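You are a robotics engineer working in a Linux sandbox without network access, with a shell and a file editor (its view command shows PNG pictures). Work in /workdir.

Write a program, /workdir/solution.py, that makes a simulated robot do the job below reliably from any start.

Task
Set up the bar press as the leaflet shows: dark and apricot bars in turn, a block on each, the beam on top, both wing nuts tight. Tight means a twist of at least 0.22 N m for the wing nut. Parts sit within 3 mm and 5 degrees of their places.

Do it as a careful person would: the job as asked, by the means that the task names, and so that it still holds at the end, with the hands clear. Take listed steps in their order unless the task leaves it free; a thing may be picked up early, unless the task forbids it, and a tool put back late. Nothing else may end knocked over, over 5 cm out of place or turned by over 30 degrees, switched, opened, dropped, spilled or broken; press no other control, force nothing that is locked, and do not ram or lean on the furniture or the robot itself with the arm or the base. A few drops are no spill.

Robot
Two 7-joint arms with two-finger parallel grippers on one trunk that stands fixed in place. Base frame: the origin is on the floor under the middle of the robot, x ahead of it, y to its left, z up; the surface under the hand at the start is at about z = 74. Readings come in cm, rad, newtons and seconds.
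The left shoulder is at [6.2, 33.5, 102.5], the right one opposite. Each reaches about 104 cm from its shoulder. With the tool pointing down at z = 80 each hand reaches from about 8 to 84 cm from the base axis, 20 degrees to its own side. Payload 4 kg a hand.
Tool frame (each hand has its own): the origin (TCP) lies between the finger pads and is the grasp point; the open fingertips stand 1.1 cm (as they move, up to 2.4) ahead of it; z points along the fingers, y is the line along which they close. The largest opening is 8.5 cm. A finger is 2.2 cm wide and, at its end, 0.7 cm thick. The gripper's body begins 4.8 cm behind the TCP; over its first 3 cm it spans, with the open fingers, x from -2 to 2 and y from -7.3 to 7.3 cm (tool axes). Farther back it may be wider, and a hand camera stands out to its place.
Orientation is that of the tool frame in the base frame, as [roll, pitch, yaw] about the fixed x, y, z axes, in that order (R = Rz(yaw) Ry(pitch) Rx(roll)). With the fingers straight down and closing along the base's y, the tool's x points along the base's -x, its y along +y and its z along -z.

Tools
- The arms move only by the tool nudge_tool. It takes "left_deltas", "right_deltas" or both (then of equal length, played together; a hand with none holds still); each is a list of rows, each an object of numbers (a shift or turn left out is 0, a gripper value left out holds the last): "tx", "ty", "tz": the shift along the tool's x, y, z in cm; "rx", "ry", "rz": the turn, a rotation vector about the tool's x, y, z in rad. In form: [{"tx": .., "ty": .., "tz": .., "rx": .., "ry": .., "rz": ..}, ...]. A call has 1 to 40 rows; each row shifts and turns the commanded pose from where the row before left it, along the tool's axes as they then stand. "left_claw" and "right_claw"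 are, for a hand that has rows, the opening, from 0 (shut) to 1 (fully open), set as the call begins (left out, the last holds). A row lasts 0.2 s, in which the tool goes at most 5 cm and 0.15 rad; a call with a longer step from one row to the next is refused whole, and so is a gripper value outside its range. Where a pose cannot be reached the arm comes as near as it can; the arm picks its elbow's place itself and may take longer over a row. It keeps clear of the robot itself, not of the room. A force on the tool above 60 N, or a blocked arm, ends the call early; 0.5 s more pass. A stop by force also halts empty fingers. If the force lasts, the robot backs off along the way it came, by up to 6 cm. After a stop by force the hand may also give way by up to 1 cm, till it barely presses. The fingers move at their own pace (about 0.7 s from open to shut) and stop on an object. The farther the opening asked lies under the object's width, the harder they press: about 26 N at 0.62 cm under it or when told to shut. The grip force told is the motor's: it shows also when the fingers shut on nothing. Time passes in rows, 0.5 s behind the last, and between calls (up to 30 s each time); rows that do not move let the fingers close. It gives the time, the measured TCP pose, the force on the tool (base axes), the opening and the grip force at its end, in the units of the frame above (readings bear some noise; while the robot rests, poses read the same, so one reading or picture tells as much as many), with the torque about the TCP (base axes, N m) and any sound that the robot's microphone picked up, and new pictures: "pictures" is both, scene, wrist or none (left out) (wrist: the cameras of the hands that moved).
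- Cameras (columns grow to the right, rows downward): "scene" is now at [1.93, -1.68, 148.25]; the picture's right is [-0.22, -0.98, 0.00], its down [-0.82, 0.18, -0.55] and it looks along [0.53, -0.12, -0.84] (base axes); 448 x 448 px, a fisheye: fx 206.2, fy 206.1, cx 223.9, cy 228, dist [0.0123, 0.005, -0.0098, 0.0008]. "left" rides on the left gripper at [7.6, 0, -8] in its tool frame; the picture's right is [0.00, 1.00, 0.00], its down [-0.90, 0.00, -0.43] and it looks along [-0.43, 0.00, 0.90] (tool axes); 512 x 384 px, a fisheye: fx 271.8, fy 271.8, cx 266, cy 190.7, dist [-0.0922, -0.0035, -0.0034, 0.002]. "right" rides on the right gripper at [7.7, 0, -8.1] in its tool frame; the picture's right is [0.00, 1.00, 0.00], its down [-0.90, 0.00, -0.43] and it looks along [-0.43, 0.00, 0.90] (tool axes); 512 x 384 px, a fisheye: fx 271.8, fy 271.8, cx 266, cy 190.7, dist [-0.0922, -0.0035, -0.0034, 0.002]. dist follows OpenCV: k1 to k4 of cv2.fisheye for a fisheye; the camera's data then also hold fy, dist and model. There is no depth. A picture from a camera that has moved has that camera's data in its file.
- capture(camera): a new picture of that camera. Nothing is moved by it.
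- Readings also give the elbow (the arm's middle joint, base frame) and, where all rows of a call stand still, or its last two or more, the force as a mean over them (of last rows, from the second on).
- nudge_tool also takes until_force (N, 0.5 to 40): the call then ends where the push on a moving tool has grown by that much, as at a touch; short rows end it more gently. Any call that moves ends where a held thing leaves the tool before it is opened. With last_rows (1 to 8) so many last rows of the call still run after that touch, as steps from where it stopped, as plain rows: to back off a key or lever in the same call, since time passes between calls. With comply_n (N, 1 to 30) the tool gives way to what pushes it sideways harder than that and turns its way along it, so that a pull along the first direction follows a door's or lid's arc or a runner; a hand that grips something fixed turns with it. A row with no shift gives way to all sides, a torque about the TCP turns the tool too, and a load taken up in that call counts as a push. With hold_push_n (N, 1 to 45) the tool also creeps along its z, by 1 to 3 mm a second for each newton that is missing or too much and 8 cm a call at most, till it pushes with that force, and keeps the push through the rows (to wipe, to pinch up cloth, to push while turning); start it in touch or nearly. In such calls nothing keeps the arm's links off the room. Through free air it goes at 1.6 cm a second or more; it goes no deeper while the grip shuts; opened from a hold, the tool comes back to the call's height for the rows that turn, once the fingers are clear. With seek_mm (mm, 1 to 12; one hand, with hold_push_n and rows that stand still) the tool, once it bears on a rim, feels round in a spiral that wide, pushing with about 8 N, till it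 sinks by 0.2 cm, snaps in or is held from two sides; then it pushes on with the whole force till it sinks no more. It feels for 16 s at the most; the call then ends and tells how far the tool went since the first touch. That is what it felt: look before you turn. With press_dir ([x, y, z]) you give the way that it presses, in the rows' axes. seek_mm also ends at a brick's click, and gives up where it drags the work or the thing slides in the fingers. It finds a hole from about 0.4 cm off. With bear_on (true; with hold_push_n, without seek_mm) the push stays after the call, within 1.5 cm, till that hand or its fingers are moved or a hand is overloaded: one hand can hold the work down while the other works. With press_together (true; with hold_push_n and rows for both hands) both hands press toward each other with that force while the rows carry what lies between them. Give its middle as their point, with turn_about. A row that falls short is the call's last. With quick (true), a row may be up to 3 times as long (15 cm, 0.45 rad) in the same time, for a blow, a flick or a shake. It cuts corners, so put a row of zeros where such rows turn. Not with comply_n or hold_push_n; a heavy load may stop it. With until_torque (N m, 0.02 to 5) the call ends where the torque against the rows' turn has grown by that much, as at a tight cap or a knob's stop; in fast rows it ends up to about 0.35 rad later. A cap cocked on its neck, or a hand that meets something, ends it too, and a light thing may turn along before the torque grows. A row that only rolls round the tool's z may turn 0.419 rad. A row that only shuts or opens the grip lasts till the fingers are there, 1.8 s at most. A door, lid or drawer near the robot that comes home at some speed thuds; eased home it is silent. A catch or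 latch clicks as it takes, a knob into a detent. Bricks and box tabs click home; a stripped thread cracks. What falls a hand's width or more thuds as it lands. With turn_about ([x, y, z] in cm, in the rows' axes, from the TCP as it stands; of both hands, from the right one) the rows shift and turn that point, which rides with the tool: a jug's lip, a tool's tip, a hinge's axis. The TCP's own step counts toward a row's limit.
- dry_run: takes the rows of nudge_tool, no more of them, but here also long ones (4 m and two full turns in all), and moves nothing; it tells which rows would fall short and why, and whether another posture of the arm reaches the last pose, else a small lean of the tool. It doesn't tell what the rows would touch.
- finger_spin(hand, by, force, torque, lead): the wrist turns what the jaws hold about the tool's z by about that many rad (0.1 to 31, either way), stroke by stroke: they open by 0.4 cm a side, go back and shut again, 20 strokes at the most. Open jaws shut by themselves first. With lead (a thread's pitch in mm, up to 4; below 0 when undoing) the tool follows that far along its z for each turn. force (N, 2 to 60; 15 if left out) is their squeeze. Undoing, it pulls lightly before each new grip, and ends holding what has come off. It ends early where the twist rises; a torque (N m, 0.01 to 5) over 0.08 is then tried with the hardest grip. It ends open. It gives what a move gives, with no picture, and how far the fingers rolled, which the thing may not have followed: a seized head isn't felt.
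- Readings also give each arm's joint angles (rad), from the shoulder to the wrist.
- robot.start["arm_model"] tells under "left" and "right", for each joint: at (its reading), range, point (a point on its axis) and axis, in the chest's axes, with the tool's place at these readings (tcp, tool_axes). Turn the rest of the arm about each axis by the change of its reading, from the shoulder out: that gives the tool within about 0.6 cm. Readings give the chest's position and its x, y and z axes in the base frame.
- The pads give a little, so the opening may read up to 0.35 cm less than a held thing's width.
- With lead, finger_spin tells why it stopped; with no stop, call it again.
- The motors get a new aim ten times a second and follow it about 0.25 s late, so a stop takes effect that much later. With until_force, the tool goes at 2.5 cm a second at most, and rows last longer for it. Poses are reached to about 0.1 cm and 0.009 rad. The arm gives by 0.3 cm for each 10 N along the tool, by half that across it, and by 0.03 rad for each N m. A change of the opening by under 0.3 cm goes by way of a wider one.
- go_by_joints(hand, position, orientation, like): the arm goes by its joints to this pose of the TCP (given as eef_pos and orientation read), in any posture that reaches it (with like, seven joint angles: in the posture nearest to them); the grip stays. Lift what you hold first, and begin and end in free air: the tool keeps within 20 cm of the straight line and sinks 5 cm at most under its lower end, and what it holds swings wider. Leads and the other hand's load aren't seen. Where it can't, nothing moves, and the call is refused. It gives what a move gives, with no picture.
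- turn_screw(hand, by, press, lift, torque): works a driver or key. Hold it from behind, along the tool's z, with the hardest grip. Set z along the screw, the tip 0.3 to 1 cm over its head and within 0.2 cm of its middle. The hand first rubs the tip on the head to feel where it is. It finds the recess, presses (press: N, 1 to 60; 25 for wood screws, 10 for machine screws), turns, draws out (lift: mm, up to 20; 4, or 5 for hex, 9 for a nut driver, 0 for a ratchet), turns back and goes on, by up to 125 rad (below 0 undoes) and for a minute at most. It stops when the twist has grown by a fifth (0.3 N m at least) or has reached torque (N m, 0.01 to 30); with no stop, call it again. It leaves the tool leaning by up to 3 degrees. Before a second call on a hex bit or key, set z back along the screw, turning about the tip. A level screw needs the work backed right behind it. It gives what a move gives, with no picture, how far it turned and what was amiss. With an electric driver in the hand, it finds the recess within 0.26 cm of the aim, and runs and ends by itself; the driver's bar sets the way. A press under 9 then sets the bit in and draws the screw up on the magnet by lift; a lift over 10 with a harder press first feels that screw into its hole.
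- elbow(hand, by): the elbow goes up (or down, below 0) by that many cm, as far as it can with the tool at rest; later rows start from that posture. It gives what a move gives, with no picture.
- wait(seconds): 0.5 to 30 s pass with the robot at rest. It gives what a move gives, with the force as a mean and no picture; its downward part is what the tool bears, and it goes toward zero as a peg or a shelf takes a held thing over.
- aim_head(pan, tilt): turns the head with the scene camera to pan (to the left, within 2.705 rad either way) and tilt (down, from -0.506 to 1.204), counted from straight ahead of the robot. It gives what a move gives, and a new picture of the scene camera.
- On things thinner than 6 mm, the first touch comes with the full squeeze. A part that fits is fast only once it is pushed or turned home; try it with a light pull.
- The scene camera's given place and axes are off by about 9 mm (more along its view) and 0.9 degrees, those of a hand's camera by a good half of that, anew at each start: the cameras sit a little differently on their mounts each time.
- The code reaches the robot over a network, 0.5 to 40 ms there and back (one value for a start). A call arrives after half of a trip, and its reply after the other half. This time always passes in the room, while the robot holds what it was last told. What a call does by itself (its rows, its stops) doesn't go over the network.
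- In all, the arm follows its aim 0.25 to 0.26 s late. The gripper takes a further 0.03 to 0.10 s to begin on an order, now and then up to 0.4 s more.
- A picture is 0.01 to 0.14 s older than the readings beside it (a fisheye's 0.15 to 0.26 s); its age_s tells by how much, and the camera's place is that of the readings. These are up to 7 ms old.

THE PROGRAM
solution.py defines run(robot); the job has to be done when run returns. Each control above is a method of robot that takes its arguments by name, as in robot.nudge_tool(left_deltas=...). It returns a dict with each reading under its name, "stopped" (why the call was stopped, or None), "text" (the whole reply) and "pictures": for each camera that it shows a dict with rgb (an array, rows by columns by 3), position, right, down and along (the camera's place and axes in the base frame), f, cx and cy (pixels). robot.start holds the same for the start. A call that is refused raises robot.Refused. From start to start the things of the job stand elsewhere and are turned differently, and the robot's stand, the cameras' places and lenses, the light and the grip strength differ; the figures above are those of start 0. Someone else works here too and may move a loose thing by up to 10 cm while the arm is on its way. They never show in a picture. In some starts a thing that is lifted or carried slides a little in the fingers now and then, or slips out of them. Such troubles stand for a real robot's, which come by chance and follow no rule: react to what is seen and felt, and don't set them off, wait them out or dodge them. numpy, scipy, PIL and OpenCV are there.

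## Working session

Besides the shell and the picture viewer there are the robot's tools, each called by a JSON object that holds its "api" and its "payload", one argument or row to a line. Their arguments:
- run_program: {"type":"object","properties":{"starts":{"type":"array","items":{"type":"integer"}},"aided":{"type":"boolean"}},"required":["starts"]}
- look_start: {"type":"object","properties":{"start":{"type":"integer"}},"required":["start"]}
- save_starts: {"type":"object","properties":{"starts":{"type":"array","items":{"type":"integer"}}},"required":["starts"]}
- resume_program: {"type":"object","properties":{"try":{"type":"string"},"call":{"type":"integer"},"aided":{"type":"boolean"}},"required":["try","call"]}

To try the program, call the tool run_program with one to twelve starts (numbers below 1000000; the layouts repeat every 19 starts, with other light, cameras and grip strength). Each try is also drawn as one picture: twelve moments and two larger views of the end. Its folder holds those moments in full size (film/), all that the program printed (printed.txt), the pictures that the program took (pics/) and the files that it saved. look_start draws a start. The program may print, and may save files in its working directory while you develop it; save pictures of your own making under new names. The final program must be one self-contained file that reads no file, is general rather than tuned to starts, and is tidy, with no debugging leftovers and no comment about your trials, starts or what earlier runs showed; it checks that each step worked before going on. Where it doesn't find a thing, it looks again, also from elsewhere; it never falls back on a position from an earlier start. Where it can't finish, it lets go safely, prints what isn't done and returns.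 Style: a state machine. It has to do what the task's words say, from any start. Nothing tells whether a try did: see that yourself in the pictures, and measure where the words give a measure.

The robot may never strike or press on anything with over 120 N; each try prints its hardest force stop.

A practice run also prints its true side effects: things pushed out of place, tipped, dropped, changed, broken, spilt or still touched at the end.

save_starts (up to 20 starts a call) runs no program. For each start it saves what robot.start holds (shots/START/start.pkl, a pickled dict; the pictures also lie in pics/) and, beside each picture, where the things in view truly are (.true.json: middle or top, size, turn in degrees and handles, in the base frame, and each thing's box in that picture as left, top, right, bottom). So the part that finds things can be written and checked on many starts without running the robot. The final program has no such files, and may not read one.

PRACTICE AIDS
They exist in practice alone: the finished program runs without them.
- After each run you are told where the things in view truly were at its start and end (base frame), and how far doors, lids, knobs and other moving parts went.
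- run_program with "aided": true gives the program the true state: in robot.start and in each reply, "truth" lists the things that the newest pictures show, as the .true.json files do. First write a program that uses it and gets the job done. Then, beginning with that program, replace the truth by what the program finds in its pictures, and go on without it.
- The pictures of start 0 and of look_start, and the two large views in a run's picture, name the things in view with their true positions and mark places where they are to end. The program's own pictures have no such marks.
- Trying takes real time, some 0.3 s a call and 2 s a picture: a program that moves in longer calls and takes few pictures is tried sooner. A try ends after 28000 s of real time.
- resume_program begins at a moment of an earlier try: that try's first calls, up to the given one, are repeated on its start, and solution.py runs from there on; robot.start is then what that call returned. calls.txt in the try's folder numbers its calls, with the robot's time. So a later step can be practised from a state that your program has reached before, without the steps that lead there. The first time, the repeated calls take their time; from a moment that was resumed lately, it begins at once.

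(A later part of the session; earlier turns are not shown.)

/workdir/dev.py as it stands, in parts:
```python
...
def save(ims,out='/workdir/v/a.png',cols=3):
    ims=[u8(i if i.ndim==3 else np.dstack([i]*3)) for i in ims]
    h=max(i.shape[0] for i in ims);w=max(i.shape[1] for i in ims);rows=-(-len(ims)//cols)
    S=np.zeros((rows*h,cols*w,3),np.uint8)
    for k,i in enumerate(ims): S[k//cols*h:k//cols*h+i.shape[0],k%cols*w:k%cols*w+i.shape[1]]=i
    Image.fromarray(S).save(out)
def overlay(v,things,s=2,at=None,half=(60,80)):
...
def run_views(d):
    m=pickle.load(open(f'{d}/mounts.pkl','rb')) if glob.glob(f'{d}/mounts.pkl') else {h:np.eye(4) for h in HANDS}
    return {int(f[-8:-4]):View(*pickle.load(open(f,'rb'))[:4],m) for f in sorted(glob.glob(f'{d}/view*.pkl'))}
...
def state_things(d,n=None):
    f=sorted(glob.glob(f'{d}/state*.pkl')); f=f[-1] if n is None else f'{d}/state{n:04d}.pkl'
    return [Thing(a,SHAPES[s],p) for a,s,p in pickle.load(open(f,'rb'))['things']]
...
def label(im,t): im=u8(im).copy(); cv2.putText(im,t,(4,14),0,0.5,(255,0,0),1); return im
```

```bash
cd /workdir; grep -v "^\[[0-9]*s #[0-9]*\] \(plate\|beam\|apricot bar\|block\|dark bar\|nut\) \[" runs/030_start21/log.txt | cut -c1-210 | head -90
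```

```text
[0s #0] > survey
[31s #19] > calibrate
[77s #39] calibrated 0.937 [56.78 11.   77.75] 1.57
[77s #39] > take_stock
[77s #39] wall [[66.2, 36.0, 78.1], [61.4, 36.1, 78.1]]
[115s #45] inspect wall left [0.65 0.68] moved by [ 0.   -0.01  0.  ]
[115s #45]   slots [-0.6, 8.7]
[115s #45]   plan fit left 1.0 0.003 at [66.21 35.94 78.1 ] tilt 0.0 grip [-0.    0.    5.02] [ 0.  0. -1.]
[126s #49]   hover 0.856 [0.01 0.12 0.  ] True
[130s #51]   at grip [-0.03 -0.04  0.08] [-0.3 -0.7 -0.2] 
[131s #52]   closed [-0.03 -0.04  0.05] [ 0.7 -0.9  0.4] 0.99 37.9
[133s #53] INJECT s
[145s #58]   load 0.622 [ 0.01  0.35 -0.  ] [-0.   -0.    2.15]
[145s #58]   base 1.0 [ 0.   -0.04 -0.  ] -1.252
[149s #62]   settled (0, 0) [-2.84 -0.16 16.99] [ 3. 49. -1.] [ 0.1 -1.  -1.1] False 0.99
[151s #63]   entered [-2.75 -0.29 10.49] [ 4. 51.  0.] [-0.3  0.2 -1.3] True 0.99
[153s #64]   slid [ 4.56 -0.68 11.68] [ 2. 47. -1.] [-0.3  0.1  1. ] False 0.99
[155s #65]   level [ 4.34 -0.23  7.43] [-3.  4. -3.] [0.8 1.4 0.9] False 0.99
[156s #66]   seated [ 3.64 -0.23  6.74] [-3. -0. -2.] [-0.7  0.2 -0.2] True 0.99
[162s #71]   pressed 0.454
[162s #71] SETBACK press_home the wall is not seated
[162s #71] > recover
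[165s #73] > search
[192s #91]   locate wall 2 [(8, 1.44, 0.81, 2.12, [52.3, 11.2, 79.5]), (6, 1.43, 0.8, 2.09, [52.3, 11.2, 79.5]), (0, 1.43, 0.82, 2.03, [52.3, 11.2, 79.5])]
[192s #91]   slots [38.0, -2.6]
[192s #91]   plan fit right 1.0 0.068 at [52.25 11.19 79.46] tilt 3.495 grip [-0.    0.    5.02] [ 0.  0. -1.]
[235s #96]   hover 0.9 [-0.01 -0.06  0.  ] True
[239s #98]   at grip [-0.02  0.02 -0.04] [-0.1 -0.5 -0.1] 
[240s #99]   closed [-0.02 -0.02 -0.04] [ 1.  -0.3 -0.5] 1.01 37.6
[251s #105]   load 0.658 [0.02 0.23 0.01] [0.   0.02 1.82]
[251s #105]   base 0.936 [0.02 0.13 0.  ] 0.768
[252s #107]   settled (0, 0) [-2.78  0.1  16.97] [-5. 48. -1.] [0.6 0.8 0.1] False 1.01
[254s #108]   entered [-2.49  0.13  8.27] [-3. 48. -2.] [-0.3  0.  -0.7] False 1.01
[256s #109]   slid [0.01 0.23 9.08] [-3. 52. -1.] [-0.8 -1.1 -0.3] True 1.01
[258s #110]   level [0.08 0.24 5.  ] [-1.  1. -2.] [-0.7 -0.4 -1.5] False 1.01
[259s #111]   seated [ 0.07 -0.05 -0.6 ] [-1.  3. -0.] [-0.7   0.39  3.9 ] False 1.01
[266s #116]   pressed -0.049
[280s #124] inspect wall left [0.65 0.68] moved by [ 0.06 -0.08  0.  ]
[280s #124]   slots [-0.6, 8.9]
[280s #124]   plan fit left 1.0 0.003 at [61.44 35.91 78.1 ] tilt 0.0 grip [-0.    0.    5.02] [ 0.  0. -1.]
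[290s #128]   hover 0.811 [0.   0.12 0.  ] True
[294s #130]   at grip [-0.    0.01  0.05] [ 0.4 -0.5  0.4] 
[295s #131]   closed [-0.    0.01 -0.07] [-1.1  0.3  0.6] 1.03 38.3
[297s #132] INJECT b
[297s #132]   plan fit left 1.0 0.003 at [61.44 35.94 78.1 ] tilt 0.0 grip [0.   0.   5.09] [ 0.  0. -1.]
[306s #137]   load 0.654 [-0.    0.49 -0.  ] [ 0.   -0.01  1.19]
[306s #137]   base 0.13 [-0.01 -0.01 -0.  ] -1.573
[306s #137] SETBACK insert the base is not where it was
[306s #137] > recover
[308s #139] > resight
[330s #149] resight [np.float64(0.8086816720257235), np.float64(0.808)] [array([0.22, 2.27, 0.  ]), array([0.23, 2.27, 0.  ])]
[330s #149] > examine
[345s #151] elbow [ 2.57 -0.78  1.86  2.04  0.09  0.41  2.63]
[359s #161] examined 3 0.72 [ 0.13  0.   -0.02] [0. 0. 0.]
[359s #161]   slots [23.2, -0.9]
[359s #161]   plan fit left 1.0 0.003 at [41.94 -1.97 93.95] tilt 45.928 grip [ 0.13 -0.05  5.07] [ 0.  0. -1.]
[370s #163] elbow [ 3.06 -0.96  1.55  1.94  1.51  1.49 -0.29]
[372s #165] SETBACK align the left arm did not get where it should
[372s #165] > recover
[374s #167] > resight
[397s #177] resight [np.float64(0.8079470198675497), np.float64(0.8074433656957929)] [array([-0.05, -0.02,  0.  ]), array([-0.04, -0.01,  0.  ])]
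[397s #177] > examine
[411s #179] elbow [ 2.72 -1.59  1.02  2.03  1.4   1.27  1.48]
[426s #189] examined 3 0.786 [-0.01 -0.   -0.04] [-0. -0.  0.]
[426s #189]   slots [25.4, -0.5]
[426s #189]   plan fit left 1.0 0.003 at [41.94 -1.9  93.95] tilt 45.641 grip [ 0.12 -0.05  5.03] [-0. -0. -1.]
[433s #191] elbow [ 3.06 -0.92  1.59  1.94  1.49  1.44 -0.29]
[435s #193] SETBACK align the left arm did not get where it should
[435s #193] > recover
[437s #195] > resight
[460s #205] resight [np.float64(0.7772194304857621), np.float64(0.7566666666666667)] [array([ 0.01, -0.  ,  0.  ]), array([0.02, 0.01, 0.  ])]
[460s #205] > examine
[474s #207] elbow [ 2.68 -1.54  1.1   2.04  1.37  1.18  1.5 ]
[490s #217] examined 3 0.682 [0.05 0.   0.95] [ 0.   -0.01 -0.  ]
[490s #217]   slots [24.9, -0.3]
[490s #217]   plan fit left 1.0 0.008 at [42.03 -2.59 93.2 ] tilt 45.701 grip [ 0.17 -0.05  5.99] [-0.01 -0.   -1.  ]
[497s #219] elbow [ 3.06 -0.92  1.58  1.93  1.49  1.45 -0.28]
[499s #221] SETBACK align the left arm did not get where it should
[499s #221] > recover
[501s #223] > resight
[501s #224] SOUND None
[504s #224] SETBACK resight the left arm was stopped in row 15 (left hand): the held thing left the tool; the commanded pose is now the measured one
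[504s #224] > recover
[504s #225] SOUND None
[505s #225] lost at [38.85 30.87 98.15]
[506s #226] > search
[511s #227] elbow [ 1.68 -0.46  1.77  2.2   0.18  0.77 -1.92]
[518s #231] elbow [ 2.42 -0.45  2.47  1.86  0.05  1.12 -0.89]
[524s #235] elbow [ 2.25  0.07  2.33  2.37 -0.14  0.61  0.25]
[527s #239] elbow [ 2.44  0.36  2.74  2.45 -0.41  0.72  0.64]
```

```bash
cd /workdir; grep -v "stroke\|twist\|^\[[0-9]*s #[0-9]*\] \(plate\|beam\|apricot bar\|block\|dark bar\|nut\) \[" runs/030_start24/log.txt | cut -c1-210 | head -90
```

```text
[0s #0] > survey
[31s #19] > calibrate
[45s #21] elbow [ 0.58  0.61 -0.76  1.54  0.69  1.25  1.2 ]
[78s #40] calibrated 0.956 [39.84  3.3  77.75] 1.557
[78s #40] > take_stock
[78s #40] wall [[52.6, 26.1, 78.1], [47.8, 26.2, 78.1]]
[122s #47] inspect beam right [0.98 1.01] moved by [ 0.01 -0.    0.  ]
[122s #47]   plan fit right 2.8 0.053 at [24.72  6.01 76.2 ] tilt 0.0 grip [ 0.   -0.    2.66] [-0.  0. -1.]
[132s #51]   hover 0.794 [ 0.02 -0.07  0.  ] True
[135s #53]   at grip [ 0.03 -0.06 -0.02] [-0.3  0.2  0.2] 
[136s #54]   closed [ 0.03 -0.03 -0.04] [ 0.   0.5 -0.3] 2.79 33.7
[138s #55] INJECT h
[145s #60] SETBACK align the beam has slipped out of the fingers
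[145s #60] > recover
[146s #61] lost at [40.24  4.05 91.46]
[147s #62] > search
[173s #79] elbow [ 0.48  0.52 -0.77  1.82  0.79  1.11  1.1 ]
[176s #82]   locate beam 2 [(10, 1.95, 0.96, 3.27, [51.8, 4.0, 76.1]), (4, 1.94, 0.97, 3.26, [51.8, 4.0, 76.1]), (2, 1.94, 0.97, 3.24, [51.8, 4.0, 76.1])]
[176s #82]   plan fit left 2.8 0.015 at [51.84  3.97 76.14] tilt 0.801 grip [-0.    0.    2.66] [ 0.  0. -1.]
[218s #86]   hover 0.771 [-0.   -0.07  0.  ] True
[222s #88]   at grip [-0.07 -0.06  0.06] [ 0.8  0.2 -0.7] 
[223s #89]   closed [-0.08 -0.06  0.03] [ 0.2  0.4 -0.2] 2.81 34.3
[234s #94]   load 0.77 [0.   0.52 0.  ] [-0.   -0.    1.16]
[234s #94]   base 0.976 [ 0.05  0.32 -0.  ] -0.819
[234s #95]   settled (0, 0) [-0.11  0.13 28.81] [ 2. -4. -1.] [-0.19 -0.5  -1.1 ] False 2.81
[236s #96]   entered [-0.13  0.83 21.41] [ 2. -4. -1.] [ 0.01 -0.7  -0.6 ] False 2.81
[240s #97]   seated [0.06 0.95 0.42] [-2.  3. -1.] [-0.68 -1.41  0.1 ] True 2.81
[246s #101]   pressed -0.001
[256s #109] inspect nut left [0.77 0.8 ] moved by [-0.01 -0.01  0.  ]
[256s #109]   plan fit left 1.75 0.0 at [ 24.57 -14.4   76.48] tilt 0.0 grip [ 0.   -0.    2.71] [-0.  0. -1.]
[264s #113]   hover 0.7 [-0.02 -0.04  0.  ] True
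[273s #120]   at grip [-0.02 -0.1   0.11] [ 0.5 -0.2 -0.4] 
[274s #121]   closed [ 0.   -0.03  0.07] [ 1.1 -0.2 -0.4] 1.8 33.6
[276s #122] INJECT a
[283s #127] SETBACK align the nut has slipped out of the fingers
[283s #127] > recover
[284s #128] lost at [39.69 -7.46 90.14]
[285s #129] > search
[315s #148]   locate nut 16 [(12, 1.02, 0.55, 1.57, [39.7, -7.5, 86.8]), (16, 1.02, 0.55, 1.57, [39.7, -7.5, 86.8]), (24, 1.02, 0.55, 1.57, [39.7, -7.5, 86.8])]
[315s #148]   plan fit left 1.75 0.016 at [39.69 -7.52 86.85] tilt 0.899 grip [-0.    0.    2.71] [ 0.  0. -1.]
[345s #152]   hover 0.783 [ 0.01 -0.02  0.  ] True
[350s #155]   at grip [-0.03  0.08 -0.02] [ 0.2 -0.6  0. ] 
[351s #156]   closed [-0.   -0.   -0.04] [-1.1  2.   1.3] 1.79 33.6
[357s #158] > tighten
[498s #220] elbow [ 0.69  0.05  0.78  2.38 -0.06  0.72 -0.92]
[501s #224] inspect nut right [0.74 0.77] moved by [-0.04 -0.02  0.  ]
[501s #224]   plan fit right 1.75 0.536 at [ 37.52 -32.02  76.48] tilt 0.0 grip [-0.    0.    2.71] [ 0.  0. -1.]
[504s #225] elbow [ 0.66  0.28  0.77  2.15 -0.26  0.82 -0.78]
[511s #229]   hover 0.536 [0.   0.04 0.  ] True
[518s #235]   at grip [-0.01  0.06  0.13] [0.8 0.  0.4] 
[520s #236]   closed [-0.01  0.07  0.12] [ 0.5 -0.2  0.3] 1.8 33.9
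[522s #237] INJECT f
[532s #243] SETBACK align the nut has slipped out of the fingers
[532s #243] > recover
[533s #244] lost at [24.66  2.22 86.64]
[534s #245] > search
[541s #247] elbow [ 1.63  0.91  1.78  2.12 -1.05  1.7  -0.47]
[563s #265]   locate nut 1 [(8, 1.37, 0.81, 1.89, [24.8, 3.0, 76.4]), (7, 1.37, 0.81, 1.89, [24.8, 3.0, 76.4]), (2, 1.37, 0.8, 1.9, [24.8, 3.0, 76.4])]
[563s #265]   plan fit right 1.75 0.164 at [24.76  2.97 76.43] tilt 0.67 grip [ 0.   -0.    2.71] [-0.  0. -1.]
[598s #270]   hover 0.682 [ 0.05 -0.02  0.  ] True
[606s #276]   at grip [-0.   -0.06  0.01] [ 1.1 -0.5  0. ] 
[607s #277]   closed [-0.   -0.06  0.  ] [-0.6  1.1 -0.2] 1.78 33.7
[614s #280] > start_nut
[619s #283]   load 0.566 [-0.02  0.18 -0.02] [ 0.   -0.04  1.3 ]
[619s #283]   base 0.895 [-0.17 -0.27  0.  ] 3.51
[624s #288]   settled [-0.25  0.19 14.04] [ 2.  0. -1.] [-0.1  0.1 -0.3] False 1.78
[626s #289]   touched [0.45 0.34 7.84] [-0. -0. -1.] [ 0.11 -0.5  -0.  ] True 1.78
[633s #290]   turned [0.02 0.79 6.64] [   4.   -7. 2187.] [1.97 2.72 2.  ] False 1.78
[634s #291] > tighten
[756s #343] > finish
[760s #344] END 3
```

```bash
cd /workdir; cat > t11.py <<'P'
exec(open('/workdir/dev.py').read())
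import sys
d=sys.argv[1]; a,b=int(sys.argv[2]),int(sys.argv[3]); V=run_views(d); K=[k for k in V if a<=k<=b]
at=np.array(eval(sys.argv[4])) if len(sys.argv)>4 else None
T=state_things(d,int(sys.argv[5])) if len(sys.argv)>5 else []
save([label(overlay(V[k],T,2 if at is not None else 1,at=at,half=(120,150)),str(k)) for k in K],cols=3); print(K)
P
python t11.py runs/030_start25 123 146 "(54,27.5,77)"
```

```text
[126, 130, 134, 138, 142, 146]
```

View /workdir/v/a.png

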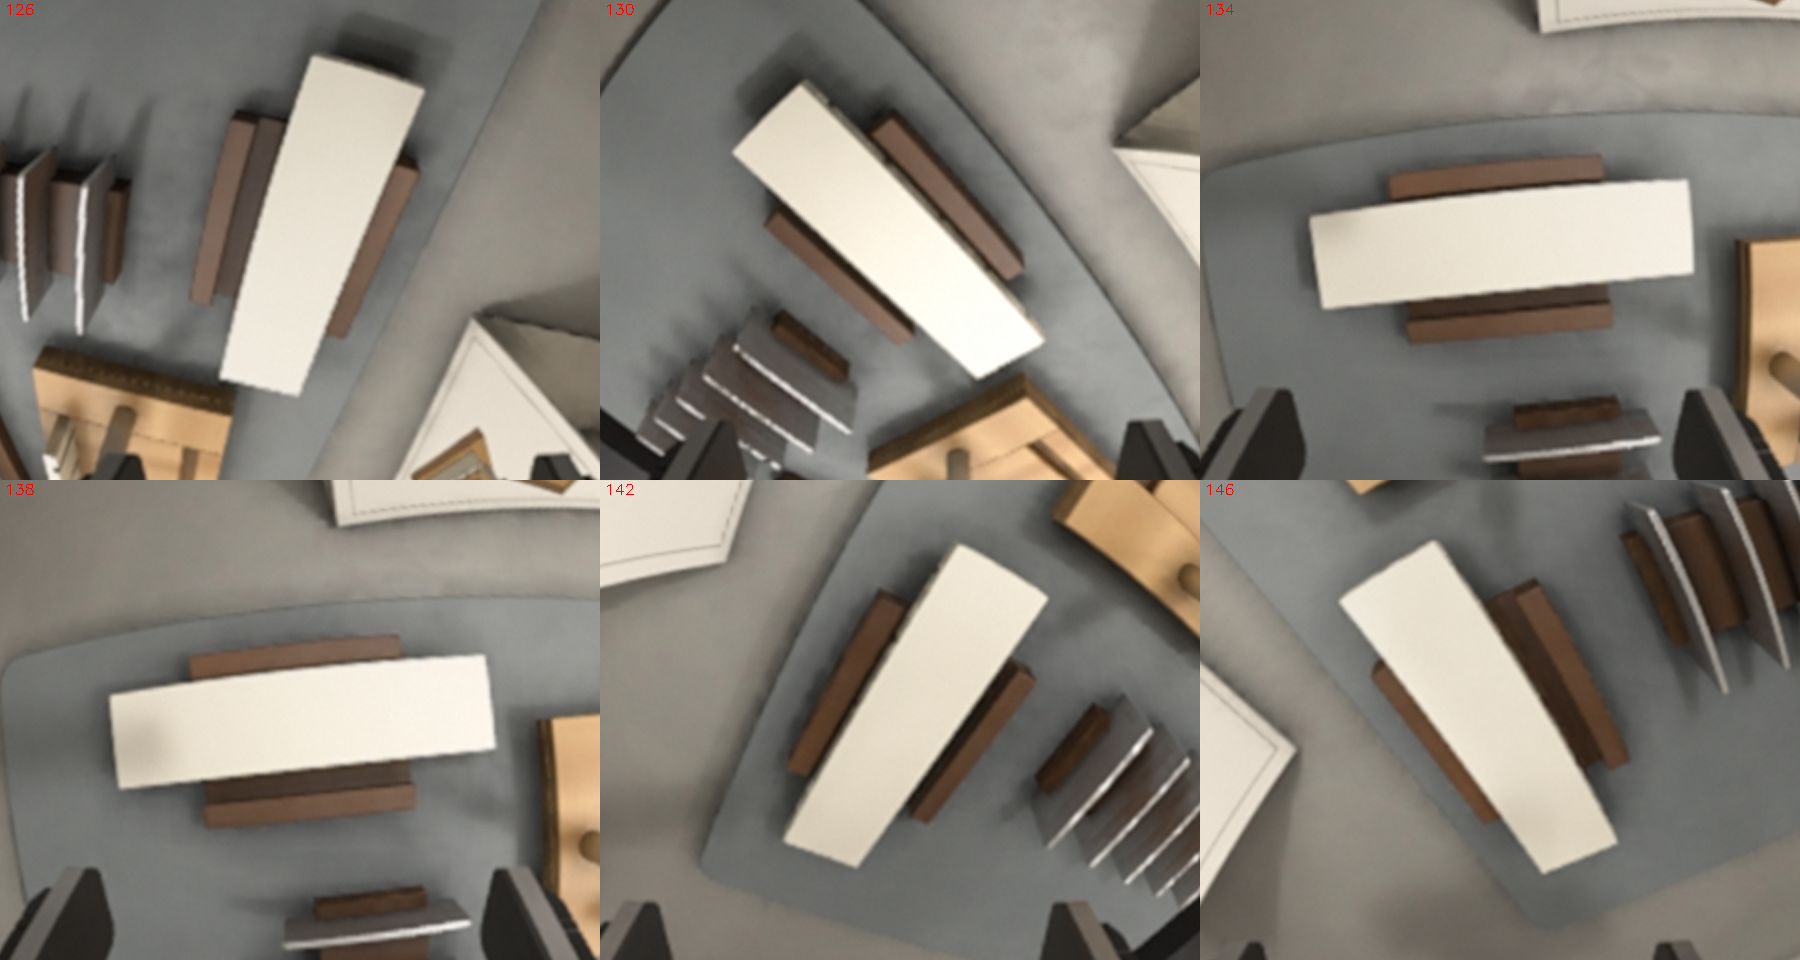

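```bash
cd /workdir; wc -l src/*.py; cat build.sh; cat scen.json
```

```text
  270 src/a_geometry.py
  154 src/b_view.py
   90 src/c_fit.py
  208 src/d_arms.py
  143 src/e_find.py
  131 src/e_locate.py
  126 src/f_grips.py
  120 src/g_cell.py
  144 src/g_plan.py
  563 src/h_job.py
 1949 total
#!/bin/bash
# usage: build.sh dev | final   -> solution.py
cd /workdir
python - "$@" <<'Q'
import sys,glob,re
final=sys.argv[1]=='final'
parts=[open(f).read().strip('\n') for f in sorted(glob.glob('src/*.py'))+([] if final else ['devrun.py'])]
text='\n\n\n'.join(parts)+'\n'
if final:
    text='\n'.join(l for l in text.split('\n') if not re.match(r'\s*log(_state)?\(',l) and not l.endswith('# dev'))
open('solution.py','w').write(text)
Q
python -c "import ast;ast.parse(open('solution.py').read())" && wc -l solution.py
{"25": "0f 1 2f", "24": "15h 16a 17f", "21": "0s 1b 2s"}
```

```bash
cd /workdir; cat src/a_geometry.py src/d_arms.py
```

```text
"""Set up the bar press: side walls, cross plates, bars, blocks, beam and wing nuts.

Lengths are in cm, angles in rad, forces in N. A pose is a 4 x 4 matrix in the robot's base frame.
"""
import functools
import itertools
from collections import Counter
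from dataclasses import dataclass, replace

import cv2
import numpy as np
from scipy.spatial import cKDTree
from scipy.spatial.transform import Rotation

HANDS = ("left", "right")
SIDES = {"left": 1, "right": -1}
FULL_OPENING = 8.5
TABLE_Z = 74.0
MAT_Z = 75.4
FREE_AIR_Z = 87.5
WORK_AREA = ((15.0, 92.0), (-70.0, 62.0))

# The press, measured from the middle of the base's top face; x runs along the grooves.
BASE_HEIGHT = 2.35
GROOVE_Y = 4.5
GROOVE_DEPTH = 0.95
SLOT_PITCH = 3.55
MOULD_TOP = 3.45
STUD_X = 10.8
SHOULDER_TOP = 5.6
STUD_TOP = 8.2


# ---------------------------------------------------------------- poses

def shift(x=0.0, y=0.0, z=0.0):
    pose = np.eye(4)
    pose[:3, 3] = x, y, z
    return pose


def turn(x=0.0, y=0.0, z=0.0):
    """The turn given by a rotation vector."""
    pose = np.eye(4)
    pose[:3, :3] = cv2.Rodrigues(np.array([x, y, z], float))[0]
    return pose


def small_step(vector):
    return shift(*vector[:3]) @ turn(*vector[3:])


def inverse(pose):
    result = np.eye(4)
    result[:3, :3] = pose[:3, :3].T
    result[:3, 3] = -pose[:3, 3] @ pose[:3, :3]
    return result


def apply(pose, points):
    return np.asarray(points, float) @ pose[:3, :3].T + pose[:3, 3]


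def rotation_vector(pose):
    return Rotation.from_matrix(pose[:3, :3]).as_rotvec()


def gap(a, b):
    """Distance and angle between two poses."""
    step = inverse(a) @ b
    return np.linalg.norm(step[:3, 3]), np.linalg.norm(rotation_vector(step))


def heading(pose):
    return np.arctan2(pose[1, 0], pose[0, 0])


def unit(vectors):
    return vectors / (np.linalg.norm(vectors, axis=-1, keepdims=True) + 1e-12)


def wrap(angle):
    return (angle + np.pi) % (2 * np.pi) - np.pi


HALF_TURN = turn(z=np.pi)
FINGERS_DOWN = turn(y=np.pi)


# ---------------------------------------------------------------- shapes

def box(x, y, z):
    """A box from three (low, high) spans; a single number is a half width about zero."""
    return np.array([(-s, s) if np.isscalar(s) else sorted(s) for s in (x, y, z)], float).T


def ray_hits(boxes, origin, rays, reach=np.inf):
    """Which rays from the origin meet one of the boxes within `reach` ray lengths."""
    scale = 1 / np.where(np.abs(rays) < 1e-9, 1e-9, rays)
    hit = np.zeros(rays.shape[:-1], bool)
    for low, high in boxes:
        a, b = (low - origin) * scale, (high - origin) * scale
        enter, leave = np.minimum(a, b).max(-1), np.maximum(a, b).min(-1)
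        hit |= (enter < leave) & (leave > 0) & (enter < reach)
    return hit


def box_distance(boxes, points):
    """Distance of each point from the nearest box, below zero inside one."""
    out = np.maximum(boxes[:, None, 0] - points, points - boxes[:, None, 1])
    return (np.linalg.norm(np.maximum(out, 0), axis=-1) + np.minimum(out.max(-1), 0)).min(0)


def wireframe(boxes, spacing):
    """Points along the edges of the boxes."""
    points = []
    for low, high in boxes:
        for k in range(3):
            ticks = [np.linspace(low[i], high[i], 2 + (i == k) * int((high[i] - low[i]) / spacing)) for i in range(3)]
            points.append(np.stack(np.meshgrid(*ticks), -1).reshape(-1, 3))
    return np.concatenate(points)


class Shape:
    """A rigid thing made of boxes, with sample points along its outer edges.

    `lines` are lists of points, joined by further edges. `bulk` are boxes that hide things
    and are in the way, but have no edges of their own. `rounding` is the radius of the edges.
    """

    def __init__(self, boxes, lines=(), bulk=(), rounding=0.0, spacing=0.4):
        self.rounding = rounding
        self.boxes = np.array(list(boxes) + list(bulk))
        self.low, self.high = self.boxes[:, 0].min(0), self.boxes[:, 1].max(0)
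        self.middle = (self.low + self.high) / 2
        self.corners, self.wire = np.unique(wireframe(self.boxes, 1e3), axis=0), wireframe(self.boxes, spacing)
        samples = [s for b in boxes for s in self._box_edges(b, spacing)]
        for a, b in (pair for line in lines for pair in zip(np.array(line), np.array(line)[1:])):
            count = max(1, round(np.linalg.norm(b - a) / spacing))
            samples += [(a + (b - a) * (k + 0.5) / count, unit(b - a), np.zeros((2, 3))) for k in range(count)]
        self.points, self.tangents, self.faces = (np.array([each[k] for each in samples], float) for k in range(3))

    def _box_edges(self, bounds, spacing):
        """Yields point, tangent and the two vectors that lead across the faces beside the edge."""
        size, axes = bounds[1] - bounds[0], np.eye(3)
        for k, (i, j) in enumerate([(1, 2), (0, 2), (0, 1)]):
            count = max(2, int(size[k] / spacing))
            margin = min(0.15 + self.rounding, 0.35 * size[k])
            for side_i, side_j in itertools.product((0, 1), repeat=2):
                out_i, out_j = axes[i] * (2 * side_i - 1), axes[j] * (2 * side_j - 1)
                corner = axes[i] * bounds[side_i, i] + axes[j] * bounds[side_j, j]
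                for along in np.linspace(bounds[0, k] + margin, bounds[1, k] - margin, count):
                    point = corner + axes[k] * along
                    beside = point + 0.02 * np.array([out_i - out_j, out_j - out_i, out_i + out_j])
                    if box_distance(self.boxes, beside).min() > 0:
                        yield point, axes[k], np.array([-out_i * size[i], -out_j * size[j]])


def circle(x, z, radius):
    return [(x + radius * np.cos(a), radius * np.sin(a), z) for a in np.linspace(0, 2 * np.pi, 25)]


def base_shape():
    top, sides = (-GROOVE_DEPTH, 0), (-1, 1)
    boxes = [box(12.8, 6.6, (-BASE_HEIGHT, -GROOVE_DEPTH)), box(8.86, GROOVE_Y - 0.56, top)]
    boxes += [box(8.86, (s * (GROOVE_Y + 0.56), s * 6.6), top) for s in sides]
    boxes += [box((s * 8.86, s * 12.8), 6.6, top) for s in sides]
    posts = [box((s * STUD_X - r, s * STUD_X + r), r, (0, height))
             for s in sides for r, height in ((0.8, SHOULDER_TOP), (0.4, STUD_TOP))]
    return Shape(boxes, bulk=posts, spacing=0.6)


def wall_shape():
    """The slots are on the side of -y."""
    cuts = [-8.8] + [k * SLOT_PITCH + s * 0.205 for k in range(-2, 3) for s in (-1, 1)] + [8.8]
    ribs = [box(span, (-0.5, -0.08), (0, 4.4)) for span in zip(cuts[::2], cuts[1::2])]
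    return Shape([box(8.8, (-0.08, 0.5), (0, 4.4))] + ribs)


def nut_shape():
    """The wings stand out along x."""
    wing = [(0.95, 0.15), (2.0, 1.05), (2.12, 1.85), (1.85, 2.25), (1.4, 2.3), (1.05, 1.9), (0.85, 1.1)]
    lines = [[(s * x, y, z) for x, z in wing] for s in (-1, 1) for y in (-0.18, 0.18)]
    lines += [circle(0, z, radius) for z in (0, 1.05) for radius in (0.44, 0.86)]
    bulk = [box(x, y, (0, 1.05)) for x, y in ((0.82, 0.3), (0.62, 0.62), (0.3, 0.82))]
    bulk += [box((s * 1.1, s * 2.0), 0.18, (1.05, 2.15)) for s in (-1, 1)]
    return Shape([], lines, bulk, spacing=0.15)


BASE = base_shape()
NUT = nut_shape()
RACK = Shape([box(6.5, 2.2, (-4.4, -2.05))], spacing=20)
WALL = wall_shape()
PLATE = Shape([box(4.35, 0.15, (0, 3.6))], spacing=0.25)
BAR = Shape([box(3.8, 1.5, (0, 2.0))], rounding=0.45, spacing=0.25)
BLOCK = Shape([box(3.9, 1.55, (0, 1.6)), box(2.55, 0.8, (1.6, 3.6))], spacing=0.25)
BEAM = Shape([box(12.6, 1.4, (0, 1.6))], [circle(s * STUD_X, 1.6, 0.46) for s in (-1, 1)])
LEAFLET = Shape([box(21, (0, 0.1), (0, 29.7))], bulk=[box(20.9, (0.1, 8), (0, 29.6))], spacing=1.5)
MAT = Shape([box(42, 18, (-1.4, 0))], spacing=1.5)
TRAY = Shape([box(12, 5.75, (0, 0.4))] + [box(12, (s * 5.35, s * 5.75), (0.4, 1.2)) for s in (-1, 1)]
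             + [box((s * 11.6, s * 12), 5.35, (0.4, 1.2)) for s in (-1, 1)], spacing=0.8)


def fingertip_reach(opening):
    """How far the fingertips stand ahead of the TCP: they swing on links."""
    return np.sqrt(5.67 ** 2 - (opening / 2 - 0.55) ** 2) - 3.2


def finger_boxes(opening, closing_to=None):
    """The fingers at this opening, with their tips as far ahead as they will be once they close."""
    tip, inner = fingertip_reach(closing_to or opening), opening / 2
    steps = [(1.1, 0.75, 0, 1.8), (1.1, 1.3, 1.8, 3.8), (1.9, 1.5, 3.8, 7.0), (1.4, 3.1, 4.2, 5.6),
             (1.4, 3.1 + 0.3 * (4.25 - inner), 5.6, 7.0)]
    return np.array([box(width, (s * inner, s * (inner + thick)), (tip - far, tip - near))
                     for width, thick, near, far in steps for s in (-1, 1)])


def palm_boxes(opening):
    return np.array([box(2.0, 6.4 + 0.9 * opening / FULL_OPENING, (-10, -4.8)), box(4.0, 4.4, (-16, -7.8))])


WRIST_BOXES = np.array([box((3.6, 10.7), 2.9, (-13.4, -6.1)), box(5.2, 5.2, (-36, -13.6))])


@dataclass(eq=False)
class Thing:
    name: str
    shape: Shape
    pose: np.ndarray

    @property
    def middle(self):
        return apply(self.pose, self.shape.middle)

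    def distance(self, points, plumb=False):
        """How far each point is from the thing; with `plumb`, at the height of the thing's middle."""
        if plumb:
            points = points * (1, 1, 0) + (0, 0, self.middle[2])
        return box_distance(self.shape.boxes, apply(inverse(self.pose), points))



SHOULDER_BAR = Thing("shoulder bar", Shape([], bulk=[box((-3, 14), 42, (84, 89.7))], spacing=2), np.eye(4))
TABLE = Thing("table", Shape([], bulk=[box((19, 120), 90, (70, TABLE_Z))], spacing=50), np.eye(4))


def clearance(shape, pose, things):
    """How near a shape at that pose comes to any of the things, up to 3 cm; below zero if it cuts into one."""
    wire, nearest = apply(pose, shape.wire), 3.0
    low, high = wire.min(0) - nearest, wire.max(0) + nearest
    for thing in things:
        corners = apply(thing.pose, thing.shape.corners)
        if (corners.min(0) < high).all() and (corners.max(0) > low).all():
            close = wire[((wire > corners.min(0) - nearest) & (wire < corners.max(0) + nearest)).all(1)]
            nearest = thing.distance(close).min(initial=nearest)
            if nearest < 0:
                break
            edges = apply(inverse(pose) @ thing.pose, thing.shape.wire)
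            edges = edges[((edges > shape.low - nearest) & (edges < shape.high + nearest)).all(1)]
            nearest = box_distance(shape.boxes, edges).min(initial=nearest)
    return nearest


@functools.cache
def hand_shape(opening=FULL_OPENING, closing_to=None):
    return Shape([], bulk=[*finger_boxes(opening, closing_to), *palm_boxes(opening), *WRIST_BOXES], spacing=0.5)


def lowest(shape, pose):
    return (shape.corners @ pose[2, :3]).min() + pose[2, 3]
# ---------------------------------------------------------------- arms

class Setback(Exception):
    """A step did not work out; the text says how."""


class Kinematics:
    """One arm with its elbow on top, to tell beforehand which poses it reaches."""

    UPPER_ARM, FOREARM, WRIST_TO_TCP = 42.1, 31.4, 31.0

    def __init__(self, start, hand):
        model = start["arm_model"][hand]
        chest = shift(*start["chest position"])
        chest[:3, :3] = np.array(start["chest axes"]).T
        self.limits = np.array(model["range"])
        self.shoulder = apply(chest, [*model["point"][0][:2], model["point"][1][2]])
        self.sense = np.sign(model["axis"][0][2])

    def wrist(self, pose):
        """The wrist as seen from the shoulder."""
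        return pose[:3, 3] - self.WRIST_TO_TCP * pose[:3, 2] - self.shoulder

    def bearing(self, pose):
        x, y, _ = self.wrist(pose)
        return np.arctan2(y, x)

    def posture(self, pose):
        """The seven joint angles for a pose; the arm is stretched out if the pose is too far."""
        wrist, upper, fore = self.wrist(pose), self.UPPER_ARM, self.FOREARM
        bend = np.arccos(np.clip((wrist @ wrist - upper ** 2 - fore ** 2) / (2 * upper * fore), -1, 1))
        lean = np.arctan2(np.hypot(*wrist[:2]), wrist[2]) - np.arctan2(fore * np.sin(bend), upper + fore * np.cos(bend))
        hand = inverse(turn(z=self.bearing(pose)) @ turn(y=lean + bend)) @ pose @ HALF_TURN
        twist, flex, roll = np.arctan2(hand[1, 2], hand[0, 2]), np.arccos(hand[2, 2]), np.arctan2(hand[2, 1], -hand[2, 0])
        return np.array([self.sense * self.bearing(pose), lean, 0, bend, -self.sense * twist, flex, -self.sense * roll])

    def spare(self, pose):
        """How much room the joints have left at the pose, in rad; below zero if it is too little."""
        joints = self.posture(pose)
        low = np.maximum(self.limits[:, 0] + 0.2, (-2.0, -9, -9, -9, -1.7, 0.2, -9))
        high = np.minimum(self.limits[:, 1] - (0, 0.2, 0, 0.05, 0, 0.1, 0.2), (2.0, 9, 9, 9, 1.7, 9, 9))
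        return min((joints - low).min(), (high - joints).min())

    def within_reach(self, pose):
        """The pose, drawn level toward the shoulder as far as is needed to reach it easily."""
        wrist = self.wrist(pose)
        excess = np.hypot(*wrist[:2]) - np.sqrt(72.0 ** 2 - wrist[2] ** 2)
        return shift(*-max(excess, 0) * unit(wrist[:2])) @ pose


def tool_pose(position, yaw, pitch=0.0):
    """Fingers down with the camera toward `yaw`; a pitch above zero lifts the camera's view."""
    return shift(*position) @ turn(z=yaw + np.pi) @ turn(y=-pitch) @ FINGERS_DOWN


def view_pose(target, distance, yaw, slant=0.0):
    """The tool pose whose camera sees the target, clear of the fingers, `slant` off the vertical."""
    pose = tool_pose((0, 0, 0), yaw, slant - 0.26)
    pose[:3, 3] = target - apply(pose, (7.6 - 0.26 * distance, 0, 0.966 * distance - 8))
    return pose


class Arms:
    """The robot's two arms and hand cameras, with the newest readings."""

    MAX_ROWS = 40

    def __init__(self, robot):
        self.robot, self.reading = robot, dict(robot.start)
        self.kinematics = {hand: Kinematics(robot.start, hand) for hand in HANDS}
        self.given_mounts = {hand: inverse(self.pose(hand)) @ camera_pose(robot.start["pictures"][hand]) for hand in HANDS}
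        self.mounts = dict(self.given_mounts)

    def call(self, tool, **arguments):
        try:
            reply = getattr(self.robot, tool)(**arguments)
        except self.robot.Refused as refusal:
            raise Setback(f"{tool} was refused: {refusal}") from None
        self.reading.update(reply)
        return reply

    def pose(self, hand):
        pose = shift(*self.reading[f"{hand}_eef_pos"])
        pose[:3, :3] = Rotation.from_euler("xyz", self.reading[f"{hand}_orientation"]).as_matrix()
        return pose

    def joints(self, hand):
        return np.array(self.reading[f"{hand}_joint angles"])

    def opening(self, hand):
        return self.reading[f"{hand}_grip_width"]

    def force(self, hand):
        return np.array(self.reading[f"{hand}_wrist_force"])

    def torque(self, hand):
        return np.array(self.reading[f"{hand}_ft_torque"])

    def wait(self, seconds=0.5):
        self.call("wait", seconds=seconds)

    def look(self, *hands):
        """A picture from each of these hands, once the arms are at rest."""
        self.wait()
        return [View(self.robot.capture(camera=hand)["pictures"][hand], hand, self.pose(hand),
                     self.opening(hand), self.mounts) for hand in hands]

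    def leg(self, hand, start, goal, speed):
        """Poses from start to goal, a row apart. The hand rolls the way round that its last joint allows."""
        arm = self.kinematics[hand]
        roll = wrap(heading(goal) - heading(start))
        if abs(roll) > 0.3:
            last_joint = self.joints(hand)[6] + arm.sense * (
                wrap(heading(start) - heading(self.pose(hand))) + roll - arm.bearing(goal) + arm.bearing(self.pose(hand)))
            roll -= arm.sense * 2 * np.pi * np.round(last_joint / (2 * np.pi))
        tilt = rotation_vector(inverse(turn(z=roll) @ start) @ goal)
        travel = goal[:3, 3] - start[:3, 3]
        swing = np.linalg.norm(tilt) + abs(roll)
        count = int(np.ceil(max(np.linalg.norm(travel) / speed, swing / min(0.14, 0.07 * speed), 1)))
        ramp = np.minimum(np.arange(1, count + 4), np.arange(count + 3, 0, -1)).clip(max=3) if count > 2 else np.ones(count)
        poses = []
        for share in np.cumsum(ramp) / ramp.sum():
            pose = turn(z=share * roll) @ start @ turn(*share * tilt)
            pose[:3, 3] = start[:3, 3] + share * travel
            poses.append(pose)
        return poses

    @staticmethod
    def row(step):
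        values = np.r_[step[:3, 3], rotation_vector(step)]
        return dict(zip(("tx", "ty", "tz", "rx", "ry", "rz"), values.tolist()))

    def nudge(self, rows, **options):
        """Plays the rows of each hand; tells why the robot stopped early, or None."""
        count = max(map(len, rows.values()))
        for first in range(0, count, self.MAX_ROWS):
            chunk = {f"{hand}_deltas": (steps + [{}] * count)[first:min(first + self.MAX_ROWS, count)]
                     for hand, steps in rows.items()}
            stopped = self.call("nudge_tool", **chunk, **options)["stopped"]
            if stopped:
                return stopped
        return None

    def move(self, routes, speed=4.5, **options):
        """Takes each hand along its list of poses, `speed` cm a row."""
        rows = {}
        for hand, route in routes.items():
            poses = [self.pose(hand)]
            for goal in route:
                poses += self.leg(hand, poses[-1], goal, speed)
            rows[hand] = [self.row(inverse(a) @ b) for a, b in zip(poses, poses[1:])]
        return self.nudge(rows, **options)

    def take_posture(self, hand, goal):
        """Goes to a pose in free air by the joints, which puts the elbow on top."""
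        self.call("go_by_joints", hand=hand, position=goal[:3, 3].tolist(),
                  orientation=Rotation.from_matrix(goal[:3, :3]).as_euler("xyz").tolist(),
                  like=self.kinematics[hand].posture(goal).tolist())

    def settle(self, hand, goal, tip):
        """Goes to a pose close by, exactly for the point `tip` of the tool frame. Tells whether the way was free.

        The arm ignores tiny steps, so each correction rides on a larger one.
        """
        if self.move({hand: [goal]}, speed=0.5, until_force=4):
            return False
        for gain in (0.8, 0.6, 0.6, 0.6):
            error = rotation_vector(inverse(self.pose(hand)) @ goal)
            if abs(error[2]) < 0.003 and np.linalg.norm(error) < 0.01:
                break
            self.nudge({hand: [self.row(turn(z=0.025)), self.row(turn(z=-0.025) @ turn(*gain * error))]}, until_force=4)
        for gain in (0.9, 0.7, 0.7, 0.7):
            error = apply(goal, tip) - apply(self.pose(hand), tip)
            if np.linalg.norm(error * (1, 1, 0.3)) < 0.03:
                break
            rows = self.steps(hand, gain * error + (0, 0, 0.4), 1) + self.steps(hand, (0, 0, -0.4), 0.2)
            if self.nudge({hand: rows}, until_force=4):
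                return False
        return True

    def roll(self, hand, angle, step=0.4, **options):
        """Rolls the hand about its own axis, clockwise as seen from the wrist."""
        count = max(1, int(np.ceil(abs(angle) / step)))
        return self.nudge({hand: [{"rz": angle / count}] * count}, **options)

    def rolled(self, hand):
        """How far the last joint is rolled clockwise from the middle of its range."""
        return -self.kinematics[hand].sense * self.joints(hand)[6]

    def steps(self, hand, travel, length):
        """Rows of up to that length that shift the hand by a vector."""
        count = max(1, int(np.ceil(np.linalg.norm(travel) / length - 1e-6)))
        return [self.row(shift(*np.array(travel) @ self.pose(hand)[:3, :3] / count))] * count

    def set_opening(self, hand, opening):
        self.nudge({hand: [{}]}, **claw(hand, opening))

    def body(self, hand):
        """The hand as a thing that is in the way."""
        return Thing(hand, hand_shape(round(self.opening(hand), 1)), self.pose(hand))


def claw(hand, opening):
    return {} if opening is None else {f"{hand}_claw": float(np.clip(opening / FULL_OPENING, 0, 1))}


def other_hand(hand):
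    return HANDS[1 - HANDS.index(hand)]
```

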